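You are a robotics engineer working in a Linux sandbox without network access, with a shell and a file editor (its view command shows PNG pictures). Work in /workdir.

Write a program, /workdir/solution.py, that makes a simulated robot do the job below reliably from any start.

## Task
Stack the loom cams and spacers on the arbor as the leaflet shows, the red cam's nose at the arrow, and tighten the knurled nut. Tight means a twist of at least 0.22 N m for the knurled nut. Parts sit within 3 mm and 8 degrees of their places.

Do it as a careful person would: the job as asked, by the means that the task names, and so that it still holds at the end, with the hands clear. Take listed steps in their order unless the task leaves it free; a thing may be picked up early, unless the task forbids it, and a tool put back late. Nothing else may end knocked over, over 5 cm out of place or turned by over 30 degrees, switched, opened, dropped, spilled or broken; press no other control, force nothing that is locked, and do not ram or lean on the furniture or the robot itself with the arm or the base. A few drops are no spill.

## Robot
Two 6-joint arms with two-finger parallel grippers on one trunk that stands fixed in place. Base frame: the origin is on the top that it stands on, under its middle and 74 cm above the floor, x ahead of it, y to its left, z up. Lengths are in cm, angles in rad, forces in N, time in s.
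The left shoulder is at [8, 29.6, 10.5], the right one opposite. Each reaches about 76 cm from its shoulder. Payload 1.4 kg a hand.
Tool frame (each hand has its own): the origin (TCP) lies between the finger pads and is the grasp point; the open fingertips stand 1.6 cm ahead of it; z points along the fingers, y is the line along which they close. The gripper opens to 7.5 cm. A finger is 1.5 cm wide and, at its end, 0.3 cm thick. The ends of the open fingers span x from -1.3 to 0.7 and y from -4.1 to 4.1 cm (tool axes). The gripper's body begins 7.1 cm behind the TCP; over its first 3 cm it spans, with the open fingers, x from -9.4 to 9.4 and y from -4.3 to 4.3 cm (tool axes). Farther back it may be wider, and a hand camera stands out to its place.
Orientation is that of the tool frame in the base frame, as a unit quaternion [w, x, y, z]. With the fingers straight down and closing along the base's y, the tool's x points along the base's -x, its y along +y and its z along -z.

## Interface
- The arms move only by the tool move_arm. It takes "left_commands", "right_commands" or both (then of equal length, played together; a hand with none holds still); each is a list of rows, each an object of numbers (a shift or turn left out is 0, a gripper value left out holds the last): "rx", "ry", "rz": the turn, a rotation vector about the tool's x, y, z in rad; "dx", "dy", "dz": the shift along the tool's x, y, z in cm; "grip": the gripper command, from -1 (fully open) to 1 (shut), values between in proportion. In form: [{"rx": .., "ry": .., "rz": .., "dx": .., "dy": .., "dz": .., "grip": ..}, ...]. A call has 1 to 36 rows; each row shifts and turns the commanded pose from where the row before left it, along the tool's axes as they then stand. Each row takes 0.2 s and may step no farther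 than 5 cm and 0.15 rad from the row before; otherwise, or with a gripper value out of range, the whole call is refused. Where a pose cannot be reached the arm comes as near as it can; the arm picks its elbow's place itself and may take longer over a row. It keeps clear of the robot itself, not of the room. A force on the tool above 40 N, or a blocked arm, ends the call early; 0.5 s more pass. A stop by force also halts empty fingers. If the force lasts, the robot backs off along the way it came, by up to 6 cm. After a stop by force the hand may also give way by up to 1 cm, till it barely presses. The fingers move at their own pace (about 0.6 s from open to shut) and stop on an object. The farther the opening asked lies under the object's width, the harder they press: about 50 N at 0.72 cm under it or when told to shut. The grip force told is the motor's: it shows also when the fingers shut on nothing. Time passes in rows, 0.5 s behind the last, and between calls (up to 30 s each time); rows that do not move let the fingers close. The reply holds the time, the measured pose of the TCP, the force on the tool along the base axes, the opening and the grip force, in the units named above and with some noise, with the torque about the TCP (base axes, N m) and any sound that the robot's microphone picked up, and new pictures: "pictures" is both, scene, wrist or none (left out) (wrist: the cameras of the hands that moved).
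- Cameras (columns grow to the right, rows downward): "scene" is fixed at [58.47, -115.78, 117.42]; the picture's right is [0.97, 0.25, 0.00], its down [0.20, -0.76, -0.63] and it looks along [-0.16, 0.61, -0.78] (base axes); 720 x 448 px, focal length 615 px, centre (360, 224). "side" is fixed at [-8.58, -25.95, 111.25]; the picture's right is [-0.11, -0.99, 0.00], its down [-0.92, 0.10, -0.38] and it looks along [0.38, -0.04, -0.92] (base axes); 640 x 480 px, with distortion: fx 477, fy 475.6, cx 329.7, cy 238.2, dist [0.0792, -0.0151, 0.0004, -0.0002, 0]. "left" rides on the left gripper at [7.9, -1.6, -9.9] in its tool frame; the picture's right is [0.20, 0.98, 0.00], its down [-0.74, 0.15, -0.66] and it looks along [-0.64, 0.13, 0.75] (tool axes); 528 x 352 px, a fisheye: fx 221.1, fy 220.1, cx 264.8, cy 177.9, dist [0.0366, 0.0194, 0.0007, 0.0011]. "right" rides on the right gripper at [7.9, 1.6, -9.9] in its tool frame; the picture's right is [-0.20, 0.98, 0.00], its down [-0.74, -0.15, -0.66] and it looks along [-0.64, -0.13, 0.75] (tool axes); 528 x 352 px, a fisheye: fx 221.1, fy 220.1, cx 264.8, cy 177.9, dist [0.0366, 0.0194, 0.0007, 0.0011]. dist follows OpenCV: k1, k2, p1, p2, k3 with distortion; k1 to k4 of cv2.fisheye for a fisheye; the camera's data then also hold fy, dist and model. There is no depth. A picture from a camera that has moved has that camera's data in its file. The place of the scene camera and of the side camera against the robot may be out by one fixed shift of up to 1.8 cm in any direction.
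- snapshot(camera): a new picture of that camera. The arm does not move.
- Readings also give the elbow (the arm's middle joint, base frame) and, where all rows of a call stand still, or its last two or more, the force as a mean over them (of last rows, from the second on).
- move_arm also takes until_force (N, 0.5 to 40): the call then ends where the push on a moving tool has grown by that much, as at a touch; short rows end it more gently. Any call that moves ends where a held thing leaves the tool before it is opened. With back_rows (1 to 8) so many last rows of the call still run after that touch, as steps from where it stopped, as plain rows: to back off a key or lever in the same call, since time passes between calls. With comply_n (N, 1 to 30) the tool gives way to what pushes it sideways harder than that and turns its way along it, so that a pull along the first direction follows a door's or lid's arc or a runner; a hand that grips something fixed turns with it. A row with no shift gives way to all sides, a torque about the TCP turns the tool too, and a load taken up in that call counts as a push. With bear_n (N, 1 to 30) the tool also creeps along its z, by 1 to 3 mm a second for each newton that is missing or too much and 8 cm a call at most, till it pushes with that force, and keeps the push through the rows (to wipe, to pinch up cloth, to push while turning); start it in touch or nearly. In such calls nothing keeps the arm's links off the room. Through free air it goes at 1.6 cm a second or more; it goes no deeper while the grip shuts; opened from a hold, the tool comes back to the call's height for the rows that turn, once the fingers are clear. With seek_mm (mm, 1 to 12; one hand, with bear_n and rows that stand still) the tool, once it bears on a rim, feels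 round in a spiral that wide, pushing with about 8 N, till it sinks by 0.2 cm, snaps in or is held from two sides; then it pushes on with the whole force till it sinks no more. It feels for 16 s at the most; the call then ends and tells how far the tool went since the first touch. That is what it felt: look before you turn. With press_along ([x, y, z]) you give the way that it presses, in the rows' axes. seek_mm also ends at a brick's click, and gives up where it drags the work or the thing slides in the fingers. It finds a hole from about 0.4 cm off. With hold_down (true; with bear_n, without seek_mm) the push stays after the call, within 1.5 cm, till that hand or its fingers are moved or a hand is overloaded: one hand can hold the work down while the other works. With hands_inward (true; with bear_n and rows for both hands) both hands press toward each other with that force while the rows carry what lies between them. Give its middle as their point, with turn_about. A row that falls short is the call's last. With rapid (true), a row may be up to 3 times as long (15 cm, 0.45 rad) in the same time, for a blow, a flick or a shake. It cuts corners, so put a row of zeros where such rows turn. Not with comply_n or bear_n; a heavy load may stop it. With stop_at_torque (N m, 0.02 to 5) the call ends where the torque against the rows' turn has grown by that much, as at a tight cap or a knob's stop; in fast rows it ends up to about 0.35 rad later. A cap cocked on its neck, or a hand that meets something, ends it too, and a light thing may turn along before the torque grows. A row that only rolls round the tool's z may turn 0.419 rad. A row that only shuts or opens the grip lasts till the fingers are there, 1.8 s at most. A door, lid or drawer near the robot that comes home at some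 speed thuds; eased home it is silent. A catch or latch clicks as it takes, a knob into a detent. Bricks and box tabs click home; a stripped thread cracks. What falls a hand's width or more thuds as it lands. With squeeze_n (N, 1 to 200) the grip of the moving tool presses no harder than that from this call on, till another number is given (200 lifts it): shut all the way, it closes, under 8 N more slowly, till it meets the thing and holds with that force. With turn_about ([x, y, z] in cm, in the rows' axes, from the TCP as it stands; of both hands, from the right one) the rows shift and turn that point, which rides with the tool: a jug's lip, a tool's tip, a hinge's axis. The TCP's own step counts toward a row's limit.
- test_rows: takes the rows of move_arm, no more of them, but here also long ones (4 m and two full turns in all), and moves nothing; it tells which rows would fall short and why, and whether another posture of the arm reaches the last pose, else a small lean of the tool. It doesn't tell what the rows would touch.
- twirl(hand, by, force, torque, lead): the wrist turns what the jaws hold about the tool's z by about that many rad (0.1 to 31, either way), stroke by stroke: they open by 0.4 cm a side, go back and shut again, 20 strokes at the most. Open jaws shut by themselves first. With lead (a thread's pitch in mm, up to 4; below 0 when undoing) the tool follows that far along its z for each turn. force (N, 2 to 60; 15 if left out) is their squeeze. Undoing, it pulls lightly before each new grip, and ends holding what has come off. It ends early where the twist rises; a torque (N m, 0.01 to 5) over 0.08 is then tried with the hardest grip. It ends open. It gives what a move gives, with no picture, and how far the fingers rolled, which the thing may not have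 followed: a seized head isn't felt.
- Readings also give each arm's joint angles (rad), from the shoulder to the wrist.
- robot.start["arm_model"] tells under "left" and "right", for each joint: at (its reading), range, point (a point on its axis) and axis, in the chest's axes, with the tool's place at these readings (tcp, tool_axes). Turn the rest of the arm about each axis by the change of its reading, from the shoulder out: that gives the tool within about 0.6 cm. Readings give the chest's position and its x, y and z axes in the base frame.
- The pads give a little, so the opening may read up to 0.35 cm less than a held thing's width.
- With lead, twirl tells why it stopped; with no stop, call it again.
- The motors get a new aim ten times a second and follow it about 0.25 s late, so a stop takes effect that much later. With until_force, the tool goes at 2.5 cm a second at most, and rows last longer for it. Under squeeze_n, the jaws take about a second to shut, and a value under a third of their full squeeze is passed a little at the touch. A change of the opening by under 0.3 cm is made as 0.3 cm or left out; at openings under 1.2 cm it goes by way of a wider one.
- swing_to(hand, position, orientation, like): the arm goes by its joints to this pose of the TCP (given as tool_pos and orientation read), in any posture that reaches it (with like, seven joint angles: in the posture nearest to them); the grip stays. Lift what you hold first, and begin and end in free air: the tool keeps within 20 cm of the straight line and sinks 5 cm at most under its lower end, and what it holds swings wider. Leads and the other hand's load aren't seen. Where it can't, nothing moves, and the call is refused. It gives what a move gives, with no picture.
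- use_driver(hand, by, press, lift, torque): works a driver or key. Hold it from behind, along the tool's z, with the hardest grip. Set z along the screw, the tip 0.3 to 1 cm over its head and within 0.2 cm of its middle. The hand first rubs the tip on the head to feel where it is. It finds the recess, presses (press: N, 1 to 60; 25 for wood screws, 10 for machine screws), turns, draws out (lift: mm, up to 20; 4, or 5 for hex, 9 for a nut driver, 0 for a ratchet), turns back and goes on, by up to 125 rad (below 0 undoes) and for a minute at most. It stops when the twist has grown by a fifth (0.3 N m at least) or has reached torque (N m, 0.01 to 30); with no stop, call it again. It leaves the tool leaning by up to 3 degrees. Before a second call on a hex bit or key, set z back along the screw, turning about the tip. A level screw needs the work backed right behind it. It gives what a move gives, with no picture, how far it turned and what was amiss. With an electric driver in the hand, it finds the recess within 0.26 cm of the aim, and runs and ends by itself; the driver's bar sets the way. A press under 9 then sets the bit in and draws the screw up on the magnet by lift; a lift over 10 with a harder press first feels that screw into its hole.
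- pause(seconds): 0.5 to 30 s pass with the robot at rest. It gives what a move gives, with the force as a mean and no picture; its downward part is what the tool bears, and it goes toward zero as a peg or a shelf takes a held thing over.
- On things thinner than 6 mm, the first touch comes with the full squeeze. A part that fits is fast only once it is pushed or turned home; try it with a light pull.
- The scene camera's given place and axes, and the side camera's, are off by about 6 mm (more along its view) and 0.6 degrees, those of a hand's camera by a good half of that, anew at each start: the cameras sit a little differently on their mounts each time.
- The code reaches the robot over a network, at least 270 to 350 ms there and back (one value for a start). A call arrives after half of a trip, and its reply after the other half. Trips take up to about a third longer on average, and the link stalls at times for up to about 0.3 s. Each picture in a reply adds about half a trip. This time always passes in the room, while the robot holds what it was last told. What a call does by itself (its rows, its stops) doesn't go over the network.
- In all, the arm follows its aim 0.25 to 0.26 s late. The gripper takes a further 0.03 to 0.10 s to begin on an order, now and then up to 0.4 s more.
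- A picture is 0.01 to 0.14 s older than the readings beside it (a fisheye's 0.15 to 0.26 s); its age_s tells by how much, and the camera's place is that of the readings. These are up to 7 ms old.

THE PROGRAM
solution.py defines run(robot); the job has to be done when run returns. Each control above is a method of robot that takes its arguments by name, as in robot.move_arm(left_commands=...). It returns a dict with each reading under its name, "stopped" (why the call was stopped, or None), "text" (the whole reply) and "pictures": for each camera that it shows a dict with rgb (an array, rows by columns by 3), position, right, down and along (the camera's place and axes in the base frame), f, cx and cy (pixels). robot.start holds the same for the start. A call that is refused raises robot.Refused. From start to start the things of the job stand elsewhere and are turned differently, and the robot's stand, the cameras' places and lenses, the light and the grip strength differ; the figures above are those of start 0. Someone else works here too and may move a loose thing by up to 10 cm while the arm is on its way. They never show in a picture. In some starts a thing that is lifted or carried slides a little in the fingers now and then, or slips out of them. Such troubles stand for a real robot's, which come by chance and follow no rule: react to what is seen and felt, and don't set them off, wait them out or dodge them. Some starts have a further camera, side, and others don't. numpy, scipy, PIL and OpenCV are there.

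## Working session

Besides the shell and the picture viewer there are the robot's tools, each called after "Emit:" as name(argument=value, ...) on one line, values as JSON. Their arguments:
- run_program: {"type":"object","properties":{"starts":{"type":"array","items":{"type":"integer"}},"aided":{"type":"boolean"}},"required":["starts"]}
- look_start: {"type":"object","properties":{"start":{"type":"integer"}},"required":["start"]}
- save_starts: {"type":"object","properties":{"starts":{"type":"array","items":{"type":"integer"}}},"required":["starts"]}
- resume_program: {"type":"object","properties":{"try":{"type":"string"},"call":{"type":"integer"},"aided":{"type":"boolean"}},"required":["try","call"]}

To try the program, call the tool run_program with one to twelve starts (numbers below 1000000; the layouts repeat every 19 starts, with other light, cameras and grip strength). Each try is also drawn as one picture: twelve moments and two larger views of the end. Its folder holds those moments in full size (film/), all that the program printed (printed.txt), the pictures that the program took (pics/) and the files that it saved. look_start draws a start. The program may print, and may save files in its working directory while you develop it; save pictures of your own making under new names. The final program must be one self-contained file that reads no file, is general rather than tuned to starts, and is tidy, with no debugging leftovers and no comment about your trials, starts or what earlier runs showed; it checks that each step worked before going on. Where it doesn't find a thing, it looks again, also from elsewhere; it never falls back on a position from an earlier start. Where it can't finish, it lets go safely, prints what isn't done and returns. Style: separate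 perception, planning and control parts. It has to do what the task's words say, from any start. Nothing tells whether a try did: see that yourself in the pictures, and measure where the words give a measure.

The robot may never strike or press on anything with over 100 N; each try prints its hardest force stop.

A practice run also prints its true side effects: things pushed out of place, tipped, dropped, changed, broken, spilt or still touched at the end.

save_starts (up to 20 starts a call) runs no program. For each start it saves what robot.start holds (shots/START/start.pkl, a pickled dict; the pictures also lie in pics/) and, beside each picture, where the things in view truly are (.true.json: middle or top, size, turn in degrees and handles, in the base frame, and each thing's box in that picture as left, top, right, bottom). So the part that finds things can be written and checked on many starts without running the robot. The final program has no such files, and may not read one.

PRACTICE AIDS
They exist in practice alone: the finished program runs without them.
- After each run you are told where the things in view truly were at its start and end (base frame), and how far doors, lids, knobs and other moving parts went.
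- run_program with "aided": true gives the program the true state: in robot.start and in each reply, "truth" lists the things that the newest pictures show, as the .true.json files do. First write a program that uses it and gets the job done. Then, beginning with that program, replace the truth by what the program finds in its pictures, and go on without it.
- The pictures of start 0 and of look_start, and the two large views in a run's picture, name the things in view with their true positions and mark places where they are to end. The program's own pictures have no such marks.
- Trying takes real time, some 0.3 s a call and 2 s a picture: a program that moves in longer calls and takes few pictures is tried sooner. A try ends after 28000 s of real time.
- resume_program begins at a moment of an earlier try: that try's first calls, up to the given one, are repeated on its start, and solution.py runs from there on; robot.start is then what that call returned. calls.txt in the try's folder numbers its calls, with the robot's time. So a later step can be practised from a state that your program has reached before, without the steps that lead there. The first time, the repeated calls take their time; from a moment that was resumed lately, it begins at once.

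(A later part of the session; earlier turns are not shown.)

Emit:
run_program(starts=[2,5,9,13], aided=true)

```text
start 2: the program ran to its end; ended at 755 s after 307 calls; force stops 0; side effects: none; picture: runs/044_start2/film.png
truly, at the start (base frame, cm): loom cam middle [28.8, 20.1, 0.6], turned 97.0 degrees; cam spacer middle [6.9, 7.0, 0.6], turned 102.0 degrees; loom cam middle [17.3, -16.1, 0.6], turned 74.0 degrees; cam spacer middle [27.1, 27.3, 0.6], turned 5.0 degrees; loom cam middle [24.4, 35.9, 0.6], turned 80.0 degrees; cam spacer middle [10.1, -1.4, 0.6], turned -44.0 degrees; loom cam middle [22.8, -2.2, 0.6], turned 54.0 degrees; thrust collar middle [32.7, -3.3, 0.5], turned -74.0 degrees; knurled nut middle [31.3, -23.7, 0.9], turned 110.0 degrees; cam leaflet middle [51.0, 6.8, 13.3], turned -86.0 degrees
truly, at the end (base frame, cm): loom cam middle [19.0, 24.4, 0.6], turned 38.0 degrees; cam spacer middle [6.9, 7.0, 0.6], turned 102.0 degrees; loom cam middle [21.8, -18.5, 0.6], turned -21.0 degrees; cam spacer middle [27.1, 27.3, 0.6], turned 5.0 degrees; loom cam middle [24.4, 35.9, 0.6], turned 80.0 degrees; cam spacer middle [10.1, -1.4, 0.6], turned -44.0 degrees; loom cam middle [22.8, -2.2, 0.6], turned 54.0 degrees; thrust collar middle [10.3, 14.4, 1.4], turned 167.0 degrees; knurled nut middle [23.4, 13.6, 1.6], turned -121.0 degrees
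  T there is no free way for the right arm
  T there is no free way for the right arm
  T there is no free way for the right arm
  T there is no free way for the right arm
  T there is no free way for the right arm
  T there is no free way for the right arm
T there is no free way for the right arm
96 red cam 0 tilt 17 up False z 1.6 at [-9.49 -1.02] shove
110 red cam 1 tilt 0 up False z 0.6 at [-11.21  -0.87] grip
   taken
no lean yellow cam
156 yellow cam 0 tilt 0 up False z 0.5 at [27.34  3.74] grip
215 knurled nut 0 tilt 0 up False z 1.0 at [-4.65  7.25] grip
  T the knurled nut is not where it was seen
226 knurled nut 1 tilt 38 up False z 1.4 at [-4.64  6.58] grip
  T the knurled nut is not where it was seen
244 knurled nut 2 tilt 0 up False z 0.8 at [-4.7  7.3] grip
  T the knurled nut is not where it was seen
260 knurled nut 3 tilt 0 up False z 0.9 at [-4.69  7.27] grip
  T the knurled nut is not where it was seen
269 knurled nut 4 tilt 0 up False z 1.0 at [-4.65  7.21] grip
  T the knurled nut is not where it was seen
278 knurled nut 5 tilt 0 up False z 0.7 at [-4.66  7.27] grip
  T the knurled nut is not where it was seen
T the knurled nut is not where it was seen
T the knurled nut is not where it was seen
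T the knurled nut is not where it was seen
calls 308

start 5: the program ran to its end; ended at 897 s after 334 calls; force stops 1, the hardest at 40 N; side effects: none; picture: runs/044_start5/film.png
truly, at the start (base frame, cm): loom cam middle [33.7, 23.5, 0.6], turned 105.0 degrees; cam spacer middle [39.7, 33.2, 0.6], turned -38.0 degrees; loom cam middle [30.8, -25.1, 0.6], turned 179.0 degrees; cam spacer middle [32.1, 36.0, 0.6], turned 80.0 degrees; loom cam middle [22.5, 28.2, 0.6], turned -140.0 degrees; cam spacer middle [15.4, -0.2, 0.6], turned 157.0 degrees; loom cam middle [36.0, -7.7, 0.6], turned -177.0 degrees; thrust collar middle [13.0, -16.2, 0.5], turned 150.0 degrees; knurled nut middle [44.1, -12.8, 0.9], turned -59.0 degrees; cam leaflet middle [60.3, 2.9, 13.3], turned -91.0 degrees
truly, at the end (base frame, cm): loom cam middle [27.2, 18.2, 0.6], turned -118.0 degrees; cam spacer middle [39.7, 33.2, 0.6], turned -38.0 degrees; loom cam middle [20.6, -8.3, 0.6], turned 158.0 degrees; cam spacer middle [32.1, 36.0, 0.6], turned 80.0 degrees; loom cam middle [22.5, 28.2, 0.6], turned -140.0 degrees; cam spacer middle [19.8, 8.6, 1.3], turned 109.0 degrees; loom cam middle [36.0, -7.7, 0.6], turned -177.0 degrees; thrust collar middle [28.1, -13.0, 0.5], turned 126.0 degrees; knurled nut middle [16.8, 8.6, 1.5], turned -135.0 degrees
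51 thrust collar 0 tilt 25 up False z 1.3 at [9.93 1.04] grip
75 thrust collar 1 tilt 10 up False z 0.8 at [16.96  1.26] grip
103 spacer 0 tilt 22 up False z 1.7 at [-4.41 -5.48] shove
121 spacer 1 tilt 1 up False z 0.1 at [-29.28  13.23] grip
145 red cam 0 tilt 16 up False z 1.8 at [-9.01 -1.17] grip
171 red cam 1 tilt 0 up False z 0.6 at [-15.26   1.01] grip
197 yellow cam 0 tilt 26 up False z 1.5 at [ 9.61 -1.73] shove
  T the right arm stopped short: stopped in row 15 (right hand): the force on the tool passed its limit at 40 N (the readings are from after the stop); the commanded pose is now the measured one
213 yellow cam 1 tilt 0 up False z 0.6 at [11.13 -2.81] shove
227 yellow cam 2 tilt 0 up False z 0.6 at [12.72 -5.1 ] grip
256 knurled nut 0 tilt 0 up False z 0.8 at [ -4.61 -10.62] grip
  T the knurled nut is not where it was seen
266 knurled nut 1 tilt 0 up False z 0.8 at [ -4.61 -10.47] grip
  T the knurled nut is not where it was seen
273 knurled nut 2 tilt 0 up False z 1.1 at [ -4.58 -10.33] grip
  T the knurled nut is not where it was seen
279 knurled nut 3 tilt 0 up False z 0.9 at [ -4.48 -10.69] grip
  T the knurled nut is not where it was seen
286 knurled nut 4 tilt 0 up False z 0.8 at [ -4.52 -10.54] grip
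  T the knurled nut is not where it was seen
297 knurled nut 5 tilt 0 up False z 0.8 at [ -4.54 -10.47] grip
  T the knurled nut is not where it was seen
T the knurled nut is not where it was seen
T the knurled nut is not where it was seen
T the knurled nut is not where it was seen
calls 335

start 9: the program ran to its end; ended at 1146 s after 449 calls; force stops 0; side effects: none; picture: runs/044_start9/film.png
truly, at the start (base frame, cm): loom cam middle [36.6, 13.1, 0.6], turned -39.0 degrees; cam spacer middle [29.5, 22.3, 0.6], turned -61.0 degrees; loom cam middle [34.1, -14.3, 0.6], turned 153.0 degrees; cam spacer middle [34.8, 39.5, 0.6], turned -37.0 degrees; loom cam middle [15.6, 43.0, 0.6], turned 92.0 degrees; cam spacer middle [7.9, -8.9, 0.6], turned -154.0 degrees; loom cam middle [22.6, -5.7, 0.6], turned 176.0 degrees; thrust collar middle [15.8, 5.3, 0.5], turned 153.0 degrees; knurled nut middle [33.8, -28.3, 0.9], turned 176.0 degrees; cam leaflet middle [60.1, 4.3, 13.3], turned -96.0 degrees
truly, at the end (base frame, cm): loom cam middle [38.6, 12.4, 0.6], turned -17.0 degrees; cam spacer middle [16.0, 10.0, 0.6], turned -45.0 degrees; loom cam middle [12.7, -0.6, 0.6], turned 162.0 degrees; cam spacer middle [34.8, 39.5, 0.6], turned -37.0 degrees; loom cam middle [15.6, 43.0, 0.6], turned 92.0 degrees; cam spacer middle [7.9, -8.9, 0.6], turned -154.0 degrees; loom cam middle [22.6, -5.7, 0.6], turned 176.0 degrees; thrust collar middle [32.7, -5.7, 0.5], turned 7.0 degrees; knurled nut middle [38.2, -9.4, 0.9], turned -82.0 degrees
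49 thrust collar 0 tilt 26 up False z 1.4 at [9.61 3.1 ] grip
81 thrust collar 1 tilt 1 up False z 0.7 at [14.61  5.9 ] grip
109 spacer 0 tilt 29 up False z 1.3 at [-6.42 -6.67] grip
134 spacer 1 tilt 1 up False z 0.2 at [ -1.41 -10.13] grip
   taken
181 red cam 0 tilt 23 up False z 1.4 at [-5.64  6.85] shove
196 red cam 1 tilt 0 up False z 0.6 at [-5.33  9.7 ] grip
   taken
240 yellow cam 0 tilt 2 up False z 1.9 at [ 5.63 -5.77] grip
   taken
292 knurled nut 0 tilt 90 up False z 1.8 at [10.64  1.09] shove
308 knurled nut 1 tilt 0 up False z 0.9 at [10.1   1.98] grip
  T the knurled nut is not where it was seen
348 knurled nut 2 tilt 0 up False z 0.8 at [10.05  2.  ] grip
  T the knurled nut is not where it was seen
364 knurled nut 3 tilt 0 up False z 0.9 at [10.22  2.03] grip
  T the knurled nut is not where it was seen
370 knurled nut 4 tilt 90 up False z 1.8 at [9.4  2.12] shove
390 knurled nut 5 tilt 0 up False z 0.8 at [10.05  2.03] grip
  T the knurled nut is not where it was seen
T no hand can get at the knurled nut where it lies
T the knurled nut is not where it was seen
no lean knurled nut
416 knurled nut 0 tilt 39 up False z 1.5 at [9.55 2.01] grip
447 knurled nut 1 tilt 0 up False z 1.0 at [18.32 11.44] grip
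calls 450

start 13: the program ran to its end; ended at 1721 s after 630 calls; force stops 0; side effects: none; picture: runs/044_start13/film.png
truly, at the start (base frame, cm): loom cam middle [47.8, 27.1, 0.6], turned -5.0 degrees; cam spacer middle [29.9, 32.4, 0.6], turned 68.0 degrees; loom cam middle [18.1, 1.5, 0.6], turned 168.0 degrees; cam spacer middle [56.1, 36.5, 0.6], turned 153.0 degrees; loom cam middle [33.2, 50.7, 0.6], turned 125.0 degrees; cam spacer middle [17.0, 32.4, 0.6], turned 152.0 degrees; loom cam middle [40.2, 15.0, 0.6], turned 24.0 degrees; thrust collar middle [-0.5, 13.8, 0.5], turned -28.0 degrees; knurled nut middle [18.8, -12.8, 0.9], turned -132.0 degrees; cam leaflet middle [54.5, 3.4, 13.3], turned -131.0 degrees
truly, at the end (base frame, cm): loom cam middle [48.2, 32.1, 0.6], turned 125.0 degrees; cam spacer middle [40.6, 34.1, 0.6], turned -7.0 degrees; loom cam middle [33.9, 7.6, 0.6], turned 41.0 degrees; cam spacer middle [56.1, 36.5, 0.6], turned 153.0 degrees; loom cam middle [33.2, 50.7, 0.6], turned 125.0 degrees; cam spacer middle [17.0, 32.4, 0.6], turned 152.0 degrees; loom cam middle [40.2, 15.0, 0.6], turned 24.0 degrees; thrust collar middle [23.0, 10.3, 0.5], turned -3.0 degrees; knurled nut middle [25.5, 15.9, 1.6], turned 177.0 degrees; cam leaflet middle [54.5, 3.4, 13.3], turned -131.0 degrees
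 0 tilt 37 up False z 1.3 at [-5.43  6.3 ] grip
122 spacer 1 tilt 0 up False z 1.0 at [-13.91  -2.31] grip
146 red cam 0 tilt 0 up False z 2.0 at [-8.98  2.87] shove
163 red cam 1 tilt 1 up False z 1.2 at [-10.69   3.85] grip
  T the red cam is not where it was seen
173 red cam 2 tilt 1 up False z 1.2 at [-10.69   3.87] grip
  T the red cam is not where it was seen
182 red cam 3 tilt 1 up False z 1.2 at [-10.66   3.88] grip
  T the red cam is not where it was seen
191 red cam 4 tilt 18 up False z 1.3 at [-10.62   3.83] grip
216 red cam 5 tilt 0 up False z 0.7 at [-17.57   5.79] grip
250 yellow cam 0 tilt 21 up False z 1.6 at [-5.32  6.29] shove
269 yellow cam 1 tilt 0 up False z 0.6 at [-7.67  9.43] grip
   taken
346 knurled nut 0 tilt 22 up False z 1.3 at [ 6.28 -7.45] shove
  T the knurled nut is not where it was seen
357 knurled nut 1 tilt 31 up False z 1.5 at [ 6.16 -6.81] grip
  T the knurled nut is not where it was seen
365 knurled nut 2 tilt 0 up False z 0.5 at [ 6.32 -7.38] grip
  T the knurled nut is not where it was seen
371 knurled nut 3 tilt 0 up False z 0.7 at [ 6.24 -7.33] grip
  T the knurled nut is not where it was seen
377 knurled nut 4 tilt 0 up False z 0.6 at [ 6.29 -7.34] grip
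  T the knurled nut is not where it was seen
On lifting a hand clear: the left arm stopped short: out of reach.
On lifting a hand clear: the left arm stopped short: out of reach.
On lifting a hand clear: the left arm stopped short: out of reach.
On lifting a hand clear: the left arm stopped short: out of reach.
394 knurled nut 5 tilt 41 up False z 1.6 at [ 6.44 -7.67] shove
  T the knurled nut is not where it was seen
T the nut lies upside down
no lean knurled nut
415 knurled nut 0 tilt 34 up False z 1.6 at [ 6.14 -6.76] grip
439 knurled nut 1 tilt 0 up True z 1.0 at [ -2.18 -15.92] grip
  NF
T no knurled nut is to be found
576 knurled nut 0 tilt 0 up False z 0.7 at [10.25  0.16] grip
  T the knurled nut is not where it was seen
583 knurled nut 1 tilt 0 up False z 0.8 at [10.42  0.04] grip
  T the knurled nut is not where it was seen
589 knurled nut 2 tilt 0 up False z 1.4 at [10.25  0.05] grip
  T the knurled nut is not where it was seen
595 knurled nut 3 tilt 0 up False z 1.0 at [10.35  0.07] grip
  T the knurled nut is not where it was seen
603 knurled nut 4 tilt 0 up False z 1.1 at [10.28  0.05] grip
  T the knurled nut is not where it was seen
623 knurled nut 5 tilt 0 up False z 1.0 at [10.28  0.08] grip
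  T the knurled nut is not where it was seen
calls 631
```

```bash
cd /workdir && ls dev/src && wc -l dev/src/*.py && md5sum solution.py dev/solution_041.py && ls runs | tail -8
```

```text
a_head.py
b_see.py
c_kin.py
d_plan.py
e_ctl.py
f_job.py
g_job.py
   198 dev/src/a_head.py
   507 dev/src/b_see.py
   302 dev/src/c_kin.py
   302 dev/src/d_plan.py
   147 dev/src/e_ctl.py
   182 dev/src/f_job.py
   475 dev/src/g_job.py
  2113 total
dd6a3f33beb64c433903fbb7470cf34e  solution.py
7fb74ec495bdb3da5d6ed556bad500a8  dev/solution_041.py
043_start13
043_start3
043_start5
043_start9
044_start13
044_start2
044_start5
044_start9
```

```bash
cd /workdir && cat dev/src/g_job.py
```

```text
class Handler:
    """The skills with which a hand takes a part, carries it and puts it on the arbor."""

    def __init__(self, cell):
        self.cell, self.world = cell, cell.world
        self.taken_as = None  # the held part's pose in the tool's frame when it was gripped or last slid

    def sight(self, arm, part):
        """Measures anew a part that lies under the hand."""
        world, kind = self.world, part.kind
        view = self.cell.look(arm)[0].behind(world.arbor()[2:])
        if part.stands:
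            return
        z = np.nan_to_num(world.resting_height(part.pose[:3, 3]), nan=PLATE_TOP)
        guess = part.pose if part.askew else flat_pose(*part.pose[:2, 3], yaw_of(part.pose), z)
        doubt = doubt_of(kind, 0.5, 0.4, 0.1 if part.askew else 0.015, 0.1)
        fit = best_fit(view, kind, [guess], doubt)
        if fit.support < 0.65:  # the other arm may have measured it, and the two can be some cm apart
            nearby = [other.pose for other in find_parts(view, guess[:3, 3], 9, world.resting_height)
                      if other.kind.name == kind.name and other.certainty > SURE and gap(other.pose, guess) < 4.5]
            fit = best_fit(view, kind, [guess] + [shifted(guess, (pose - guess)[:3, 3]) for pose in nearby], doubt)
        say("sight", part.kind.name, fit.support, fit.in_sight, twist_between(part.pose, fit.pose), fit.pose[2, 3], view=view, show=[(OUTLINES[part.kind], fit.pose)])
        if kind is NUT and is_upturned(view, fit):
            raise Trouble("the nut lies upside down")
        if fit.support < 0.5:
            self.cell.note_parts(view, kind)
            raise Trouble(f"the {kind.name} is not where it was seen")
        part.pose = make_pose(part.pose[:3, :3] if part.askew else turn(2, yaw_of(fit.pose)), fit.pose[:3, 3])

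    def approach(self, part, grasp, stages):
        """Steers the fingers by the hand's camera through stages: heights above the grasp, each with its tolerance."""
        arm = self.cell.arm(grasp.model.hand)
        arm.set_opening(grasp.opening)
        self.cell.travel(arm, arm.model.angles(raised(part.pose @ grasp.pose, GraspPlanner.READY)))
        self.sight(arm, part)
        for height, tolerance in stages:
            for tries_left in (4, 3, 2, 1, 0):
                arm.reach(raised(part.pose @ grasp.pose, height), tolerance, 1 if height == 0 else 3)
                self.sight(arm, part)
                miss = twist_between(arm.tool, raised(part.pose @ grasp.pose, height))[:3]
                say("miss", height, miss)
                if length(miss) < (1.3 * tolerance if tries_left > 2 else 0.4 * part.kind.height):
                    break
            else:
                raise Trouble(f"the {arm.hand} hand does not get to the {part.kind.name}")
        return arm

    def shove(self, part, start, way):
        """Slides a part along the table or tips it over, with the shut fingertips."""
        arm = self.approach(part, start, [(0.1, 0.12)])
        for offset in way:
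            arm.push(shifted(part.pose @ start.pose, offset))
            say("shove", twist_between(arm.model.tool(arm.aim), arm.tool))
        part.pose = flat_pose(*arm.tool[:2, 3], yaw_of(part.pose))
        self.rise(arm)

    def grip(self, arm, part):
        """Shuts the fingers on a part that lies between them."""
        arm.set_opening(0)
        say("grip", arm.opening, arm.squeeze)
        if not arm.holds(part.kind):
            raise Trouble(f"the fingers closed to {arm.opening} cm, which does not fit the {part.kind.name}")
        in_tool = inverse(arm.tool) @ part.pose
        self.taken_as = shifted(in_tool, (0, -in_tool[1, 3], 0))
        arm.load = Part(part.kind, self.taken_as)

    def take(self, part, grasp):
        """Grips a part on the table and lifts it."""
        arm = self.approach(part, grasp, [(part.kind.height + 0.6, 0.3), (0, 0.2)])
        self.grip(arm, part)
        self.world.parts.remove(part)
        arm.reach(raised(arm.tool, GraspPlanner.READY), 0.6, 1)
        self.watch_load(arm)
        return arm

    def watch_load(self, arm, measure=True):
        """Checks that the part is still in the fingers and measures how it sits there; tells if the plate was seen."""
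        view, plate_seen = self.cell.look(arm)
        kind = arm.load.kind
        if not arm.holds(kind):
            raise Trouble(f"the {kind.name} has slipped out of the fingers")
        if not measure:
            return plate_seen
        guess = arm.tool @ self.taken_as
        fit = fit_part(view, kind, guess, doubt_of(kind, 0.2, 0.2, 0.02, 0.1), 7, arm.tool @ arm.load.pose)
        if fit.support < 0.5 and not self.on_stud(arm):
            slides = np.c_[0.6 * bearing(np.arange(0, 360, 60) * DEG)[:, (0, 2, 1)], np.zeros((6, 3))]
            guesses = arm.tool @ displaced(arm.load.pose, slides)
            slid = best_fit(view, kind, guesses, doubt_of(kind, 0.2, 0.2, 0.04, 0.1))
            if slid.support > 0.75:
                say("SLID", fit.support)
                fit, self.taken_as = slid, inverse(arm.tool) @ slid.pose
        say("load", fit.support, plate_seen, twist_between(np.eye(4), inverse(guess) @ fit.pose),
            twist_between(np.eye(4), inverse(self.world.plate) @ fit.pose), view=view, show=[(OUTLINES[kind], fit.pose), (PLATE_OUTLINE + ARBOR_OUTLINE, self.world.plate)])
        if fit.support > 0.5:
            arm.load.pose = inverse(arm.tool) @ fit.pose
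        return plate_seen

    def on_stud(self, arm):
        """Whether the held part is down on the arbor or just over its end."""
        part = arm.tool @ arm.load.pose
        return gap(part, self.world.plate) < 2 and part[2, 3] < STUD_TOP + 1

    def set_down(self, arm, spot):
        """Puts the held part on the table; returns it as it then lies."""
        self.cell.travel(arm, arm.model.angles(raised(spot, GraspPlanner.READY) @ inverse(arm.load.pose)))
        self.watch_load(arm)
        arm.reach(raised(spot, 1) @ inverse(arm.load.pose), 0.3, 2)
        for depth in (0.1, 0.4, 0.7, 1.0):
            if arm.push(raised(spot, -depth) @ inverse(arm.load.pose)) > 0.3:
                break
        arm.push(raised(arm.tool, -0.1))  # with the push still on, the opening fingers would strike the table
        self.world.parts.append(Part(arm.load.kind, spot, 1.0, True))
        self.let_go(arm)
        return self.world.parts[-1]

    def on_arbor(self, arm, step, z, spin=0.0):
        """The tool's pose that has the held part's underside at this height on the arbor's axis."""
        load = arm.load.pose
        yaw = yaw_of(self.world.place(step) if arm.load.kind.is_cam else arm.tool @ load)
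        place = flat_pose(*self.world.plate[:2, 3], yaw + spin, z)
        return arm.model.tool(arm.within_reach(leaned(arm.model, place, inverse(load), lean_allowed(z))[0]))

    def hover(self, arm, planner, holds):
        """Brings the hand over the arbor in the best of these poses in the part's frame, and returns that one."""
        best, z = holds[planner.costs_at_arbor(arm.model, holds).argmin()], STUD_TOP + 2
        self.cell.travel(arm, leaned(arm.model, self.world.place(planner.step, z), best, lean_allowed(z))[0])
        return best

    def carry_to_arbor(self, arm, planner):
        spins = [0] if arm.load.kind.is_cam else np.arange(0, 2 * np.pi, 10 * DEG)
        self.hover(arm, planner, make_pose(turn(2, spins), (0, 0, 0)) @ inverse(arm.load.pose))
        self.watch_load(arm)

    def centre(self, arm, step, z, measure=True, tolerance=0.12):
        """Brings the held part on to the arbor's axis at this height, as the hand's camera sees both."""
        for _ in range(5):
            arm.reach(self.on_arbor(arm, step, z), 0.7 * tolerance, 2)
            plate_seen = self.watch_load(arm, measure)
            miss = twist_between(arm.tool @ arm.load.pose, self.on_arbor(arm, step, z) @ arm.load.pose)
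            say("centre", z, miss, "lean", tilt_of(arm.tool @ arm.load.pose) / DEG)
            if plate_seen and length(miss[:2]) < tolerance and abs(miss[2]) < 0.25:
                return
        if not plate_seen or length(miss[:2]) > 2 * tolerance:
            raise Trouble(f"the {arm.load.kind.name} does not come to rest over the arbor")

    def lower(self, arm, step, z, most_lag):
        """Lowers the held part along the arbor's axis; if it lags, it is wriggled under a light push."""
        wriggle = (0.05 if arm.load.kind.is_cam else 0.25) * np.sign(arm.angles[5])
        for deeper, spin in ((0, 0), (0.2, wriggle), (0.3, -wriggle), (0.4, wriggle), (0.4, -wriggle)):
            lag = arm.push(self.on_arbor(arm, step, z - deeper, spin)) - deeper
            say("down", z, deeper, lag)
            if lag < most_lag:
                return
        raise Trouble(f"the {arm.load.kind.name} catches on the arbor")

    def deepest(self, arm, step, tools):
        """The lowest height on the shank for the part, from which the palm stays clear of the stud.

        tools gives the tool's pose for a height of the part.
        """
        heights = np.arange(self.world.place(step)[2, 3], SHANK_TOP, 0.2)
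        angles = arm.model.angles(np.array([tools(z) for z in heights]))
        room = arm.model.clearance(angles, arm.model.body_spheres(), self.world.arbor())
        return heights[room < 0.3].max(initial=heights[0] - 0.2) + 0.2

    def feel_nut(self, arm, step):
        """Rests the held nut on the stud's end, beside its bore, to learn how far it sits from the camera.

        The picture tells the nut's direction well, but its shiny chamfers blur its size and so its distance.
        """
        aside = 0.9 * arm.tool[:3, 1] * (1, 1, 0)
        arm.reach(shifted(self.on_arbor(arm, step, STUD_TOP + 0.6), aside), 0.15, 2)
        for depth in (0.5, 0.8, 1.1):
            if arm.push(shifted(self.on_arbor(arm, step, STUD_TOP - depth), aside)) > 0.45:
                break
        else:
            raise Trouble("the nut does not meet the stud")
        self.watch_load(arm, measure=False)
        nut = arm.tool @ arm.load.pose
        ray = transform(nut, (0, 0, NUT.height)) - (arm.tool @ arm.model.mount)[:3, 3]
        say("felt", transform(inverse(self.world.plate), nut[:3, 3]))
        arm.load.pose = inverse(arm.tool) @ shifted(nut, ray * (STUD_TOP - nut[2, 3]) / ray[2])
        arm.push(shifted(self.on_arbor(arm, step, STUD_TOP + 0.5), aside))

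    def thread(self, arm, step):
        """Sets the held nut on the stud, or slides a cam or ring down the shank as far as the hand can go."""
        if arm.load.kind is NUT:
            self.centre(arm, step, STUD_TOP + 0.7, tolerance=0.2)
            self.feel_nut(arm, step)
            self.centre(arm, step, STUD_TOP + 0.4, measure=False, tolerance=0.1)
            self.lower(arm, step, STUD_TOP - 0.8, 0.4)
            return
        self.centre(arm, step, STUD_TOP + 0.45)
        self.lower(arm, step, STUD_TOP - 0.8, 0.5)
        lowest = self.deepest(arm, step, lambda z: self.on_arbor(arm, step, z))
        entered = max(SHANK_TOP - 1.1, self.world.place(step)[2, 3] - 0.2)
        self.centre(arm, step, SHANK_TOP + 0.4)
        self.lower(arm, step, entered, 0.5)
        for z in np.arange(lowest, entered, 3.0)[::-1]:
            self.lower(arm, step, z, 0.6)
        self.watch_load(arm)

    def retake(self, arm, step, part, hold):
        """With the hand over the arbor: grips a part that hangs on it and lifts it off."""
        def tools(z):
            place = flat_pose(*part.middle[:2], yaw_of(part.pose), z)
            return arm.model.tool(leaned(arm.model, place, hold, lean_allowed(z))[0])

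        underside = max(part.middle[2] - part.kind.height / 2 - 0.3, self.world.place(step)[2, 3] + 0.1)
        if underside < self.deepest(arm, step, tools):
            raise Trouble(f"the {part.kind.name} is stuck on the shank, below the fingers' reach")
        arm.set_opening(2 * part.kind.radius + 2)
        for z in (max(underside + 2, SHANK_TOP), underside):
            arm.reach(tools(z), 0.2, 3)
        self.grip(arm, part)
        self.rise(arm)

    def rise(self, arm):
        """Lifts the hand straight up till it is clear of the arbor or of the parts, leaning it as the wrist needs."""
        tool = arm.tool
        height = FINGERTIP + (STUD_TOP + 1.2 if gap(tool, self.world.plate) < 3 else GraspPlanner.READY)
        arm.aim = arm.angles if tool[2, 3] < arm.model.tool(arm.aim)[2, 3] else arm.aim
        for z in np.arange(height, tool[2, 3], -3.0)[::-1]:
            tips = flat_pose(*tool[:2, 3], 0, z - FINGERTIP)
            goal = leaned(arm.model, tips, inverse(tips) @ raised(tool, z - tool[2, 3]), 25 * DEG)[0]
            arm.follow(arm.line(arm.model.tool(goal), 1.0))

    def let_go(self, arm):
        """Opens the fingers and lifts them clear."""
        width, arm.load = 2 * arm.load.kind.radius + 0.6 if arm.load else 0, None
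        arm.set_opening(max(arm.opening, width) + 1.0)
        self.rise(arm)


class NutTurner:
    """Turns the nut down the stud with the fingers, stroke by stroke, and feels for the twist at its seat."""
    TIPS, OPENING = 13.1, 5.0  # the fingertips' height, which is clear of the collar, and their opening between strokes
    ROW = 0.125  # the turn of one row
    TIGHT = 0.34  # the rise of the twist in N m over that of the running nut: the 0.22 asked for, and a margin
    MOST_TURN = 60

    def __init__(self, cell):
        self.cell, self.world, self.readings = cell, cell.world, []

    def stroke(self, arm):
        """The longest run of angles through which the hand can turn clockwise about the arbor's axis."""
        places = make_pose(turn(2, -np.arange(0, 4 * np.pi, self.ROW)), (*self.world.plate[:2, 3], self.TIPS))
        angles = leaned(arm.model, places, make_pose(hand_down(0, 0), (0, 0, FINGERTIP)), 4 * DEG)[0]
        free = arm.model.nominal.leeway(angles) > LEEWAY - 0.015
        hand = arm.model.hand_spheres(self.OPENING)
        free[free] = arm.model.clearance(angles[free], hand, self.cell.obstacles(arm)) > 0.3
        runs = [list(run) for is_free, run in itertools.groupby(range(len(free)), free.__getitem__) if is_free]
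        return angles[max(runs, key=len, default=[])]

    def rises(self):
        """The readings of the twist, less what the joints' friction and the running nut show."""
        return np.subtract(self.readings, min(np.median(self.readings), 0.2))

    def tight(self):
        if not self.readings:
            return False
        return self.rises()[-1] > self.TIGHT or len(self.readings) > 8 and self.rises()[-8:].min() > 0.8 * self.TIGHT

    def tighten(self, arm):
        """With the hand round the nut or just over it: turns it till it is tight, and lets go of it."""
        turned, arm.load = 0, None
        while turned < self.MOST_TURN:
            arm.set_opening(self.OPENING)
            self.cell.look(arm)
            path = self.stroke(arm)
            if len(path) < 6:
                raise Trouble(f"the {arm.hand} hand has no room to turn the nut")
            back = path[abs(path[:, 5] - arm.angles[5]).argmin()::-1]
            arm.follow([*arm.line(arm.model.tool(back[0])), *back[1:]])
            arm.reach(arm.model.tool(path[0]), 0.12, 3)
            arm.set_opening(0)
            if not arm.holds(NUT):
                raise Trouble(f"the fingers closed to {arm.opening} cm, which does not fit the nut")
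            row = 1
            while row < len(path):
                count = 3 if self.readings and self.rises()[-1] < 0.1 else 1
                arm.follow(path[row:row + count])
                self.readings.append(arm.torque)
                row += count
                if self.tight():
                    say("tight", turned + row * self.ROW, np.array(self.readings[-10:]), np.median(self.readings))
                    arm.set_opening(self.OPENING)
                    return
            turned += (len(path) - 1) * self.ROW
            say("stroke", turned, np.array(self.readings[-10:]), transform(inverse(self.world.plate) @ arm.tool, (0, 0, FINGERTIP)))
        raise Trouble("the nut does not get tight")


class Job:
    """Works through the leaflet's steps.  Each move starts from what is held and seen, so mishaps are made good."""
    MOST_MOVES = 30  # for one step

    def __init__(self, robot):
        self.cell = Cell(robot)
        self.world, self.handler, self.turner = self.cell.world, Handler(self.cell), NutTurner(self.cell)
        self.at_arbor = None  # the arm that may have left the step's part on the arbor
        self.threaded = False  # whether the part was felt to go on the arbor before it was let go
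        self.failures_with_hold = 0

    @property
    def step(self):
        return len(self.world.stack)

    @property
    def kind(self):
        return STEPS[self.step][0]

    def holder(self):
        return next((arm for arm in self.cell.arms if arm.load), None)

    def planner(self, part=None):
        cell = self.cell
        obstacles = {arm.model: self.world.obstacles(part) + cell.other(arm).room_taken_at_rest() for arm in cell.arms}
        return GraspPlanner(self.world, self.step, obstacles, cell.rng)

    def fetch(self):
        """Takes up the step's part, or brings it to lie so that it can be taken to the arbor."""
        part = self.cell.find(self.kind)
        part.certainty = min(part.certainty, SURE + 0.05)  # should this go wrong, others of its kind come first
        planner = self.planner(part)
        grasp, spot = planner.choose(part)
        say("plan", part.kind.name, part.pose[:3, 3], tilt_of(part.pose) / DEG, part.kind is UPTURNED_NUT, *(() if grasp is None else (grasp.model.hand, np.arcsin(grasp.pose[2, 0]) / DEG, None if spot is None else spot[:2, 3])))
        if grasp is None:
            self.handler.shove(part, *planner.plan_shove(part))
            return
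        arm, self.failures_with_hold = self.handler.take(part, grasp), 0
        if spot is not None:
            part = self.handler.set_down(arm, spot)
            if part.stands:
                self.handler.shove(part, *self.planner(part).plan_shove(part))

    def put_aside(self, arm):
        cost, spot = self.planner().plan_set_down(arm.model, inverse(arm.load.pose), arm.tool)
        if not np.isfinite(cost):
            raise Trouble(f"there is no room to put the {arm.load.kind.name} down")
        self.handler.set_down(arm, spot)

    def mount(self, arm):
        """Puts the held part on the arbor and lets go of it, the nut once it is tight."""
        self.handler.carry_to_arbor(arm, self.planner())
        self.handler.thread(arm, self.step)
        self.at_arbor, self.threaded = arm, True
        if self.kind is NUT:
            self.turner.tighten(arm)
        self.handler.let_go(arm)

    def find_on_arbor(self, arm):
        """The step's part as the hand's camera shows it on the arbor, or None, and whether it is seated there."""
        world, kind, seat = self.world, self.kind, self.world.place(self.step)
        view = self.cell.look(arm)[0].behind(world.arbor(0.25)[2:4])
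        square = doubt_of(kind, 0.07, 0.25, 0.02, 0.08)
        fit, least = fit_part(view, kind, seat, square, 5), 0.45
        if not self.threaded or fit.support < least:
            higher = [world.place(self.step, z) for z in np.arange(seat[2, 3] + 0.8, STUD_TOP - 0.5, 0.8)]
            fits, least = [fit, best_fit(view, kind, higher, square)], 0.6
            if kind is not NUT:
                top = world.place(self.step, SHANK_TOP)
                askew = [top @ flat_pose(0, 0, yaw * DEG) for yaw in (-30, 0, 30)]
                caught = [*askew, *leaning_all_round(raised(top, -0.4))]
                fits.append(best_fit(view, kind, caught, doubt_of(kind, 0.3, 0.3, 0.1, 0.3)))
            fit = max(fits, key=lambda fit: fit.support)
        off = twist_between(seat, fit.pose)
        say("placed", self.threaded, fit.support, fit.in_sight, off, view=view, show=[(OUTLINES[kind], fit.pose)])
        if fit.in_sight < 0.4 or fit.support < least:
            return None, False
        return Part(kind, fit.pose), abs(off[2]) < 0.5 and length(off[3:6 if kind.is_cam else 5]) < 8 * DEG

    def inspect(self, arm):
        """Checks by eye that the step is done; a part that is on the arbor but not home is taken on from there."""
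        loose_nut = self.kind is NUT and not self.turner.tight()
        part, seated = self.find_on_arbor(arm)
        if loose_nut or not seated:
            planner = self.planner()
            hold = self.handler.hover(arm, planner, planner.poses)
            part, seated = self.find_on_arbor(arm)
        if seated and not loose_nut:
            self.world.stack.append(self.kind)
        elif part and self.kind is NUT:
            self.turner.tighten(arm)
            self.handler.rise(arm)
            return
        elif part:
            self.handler.retake(arm, self.step, part, hold)
        self.at_arbor, self.threaded = None, False

    def make_move(self):
        arm = self.holder()
        if arm and (self.failures_with_hold >= 2 or arm.load.kind is UPTURNED_NUT):
            self.put_aside(arm)
        elif arm:
            self.mount(arm)
        elif self.at_arbor:
            self.inspect(self.at_arbor)
        else:
            self.fetch()

    def lift_clear(self, arm, stuck):
        """Lifts a hand clear of the work, and notes where a part may be that is lost or stays stuck on the arbor."""
        if arm.load and arm.holds(arm.load.kind) and not (stuck and self.handler.on_stud(arm)):
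            self.handler.rise(arm)
        elif not arm.parked:
            if arm.load:
                self.world.parts.append(Part(self.kind, flat_pose(*arm.tool[:2, 3]), SURE))
                self.at_arbor = arm if gap(arm.tool, self.world.plate) < 6 else None
            self.handler.let_go(arm)

    def recover(self):
        """After a mishap the hands rise as far as they will go; the next move is planned from there."""
        for arm in self.cell.arms:
            for failures in range(4):
                with carrying_on("On lifting a hand clear"):
                    self.lift_clear(arm, stuck=failures >= 2)
                    break
        self.failures_with_hold += self.holder() is not None

    def note_mishap(self, again):
        """What went wrong may have upset the part; a posture in which it keeps going wrong is shunned."""
        self.threaded = False
        self.world.fallen.add(self.kind)
        for arm in self.cell.arms:
            arm.model.setbacks += [arm.angles] if again and not arm.parked else []

    def do_step(self):
        step, mishaps = self.step, []
        for _ in range(self.MOST_MOVES):
            try:
                self.make_move()
            except Trouble as trouble:
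                print(f"Step {step + 1}: {trouble}.")
                say("TROUBLE", trouble)
                self.note_mishap(again=bool(mishaps))
                mishaps.append(trouble)
                self.recover()
            if self.step > step:
                for arm in self.cell.arms:
                    arm.model.setbacks.clear()
                return
            if sum(isinstance(mishap, NotFound) for mishap in mishaps) == 2:
                break
        raise Trouble(f"the {self.kind.name} did not go on after {len(mishaps)} mishaps")

    def carry_out(self):
        self.cell.prepare()
        while self.step < len(STEPS):
            self.do_step()

    def withdraw(self):
        """Puts down what a hand still holds and draws both arms back from the work."""
        for _ in range(3):
            with carrying_on("On drawing back"):
                if self.step < len(STEPS):
                    self.recover()
                if self.holder():
                    self.put_aside(self.holder())
                for arm in self.cell.arms:
                    self.cell.park(arm)
                return


def run(robot):
    job = Job(robot)
    try:
        job.carry_out()
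        print(f"Done: all parts are seated on the arbor, and the nut took {job.turner.rises()[-1]:.2f} N m.")
    except Trouble as trouble:
        print(f"Stopped: {trouble}.  Not done: {', '.join(kind.name for kind, _ in STEPS[job.step:])}.")
    job.withdraw()
```

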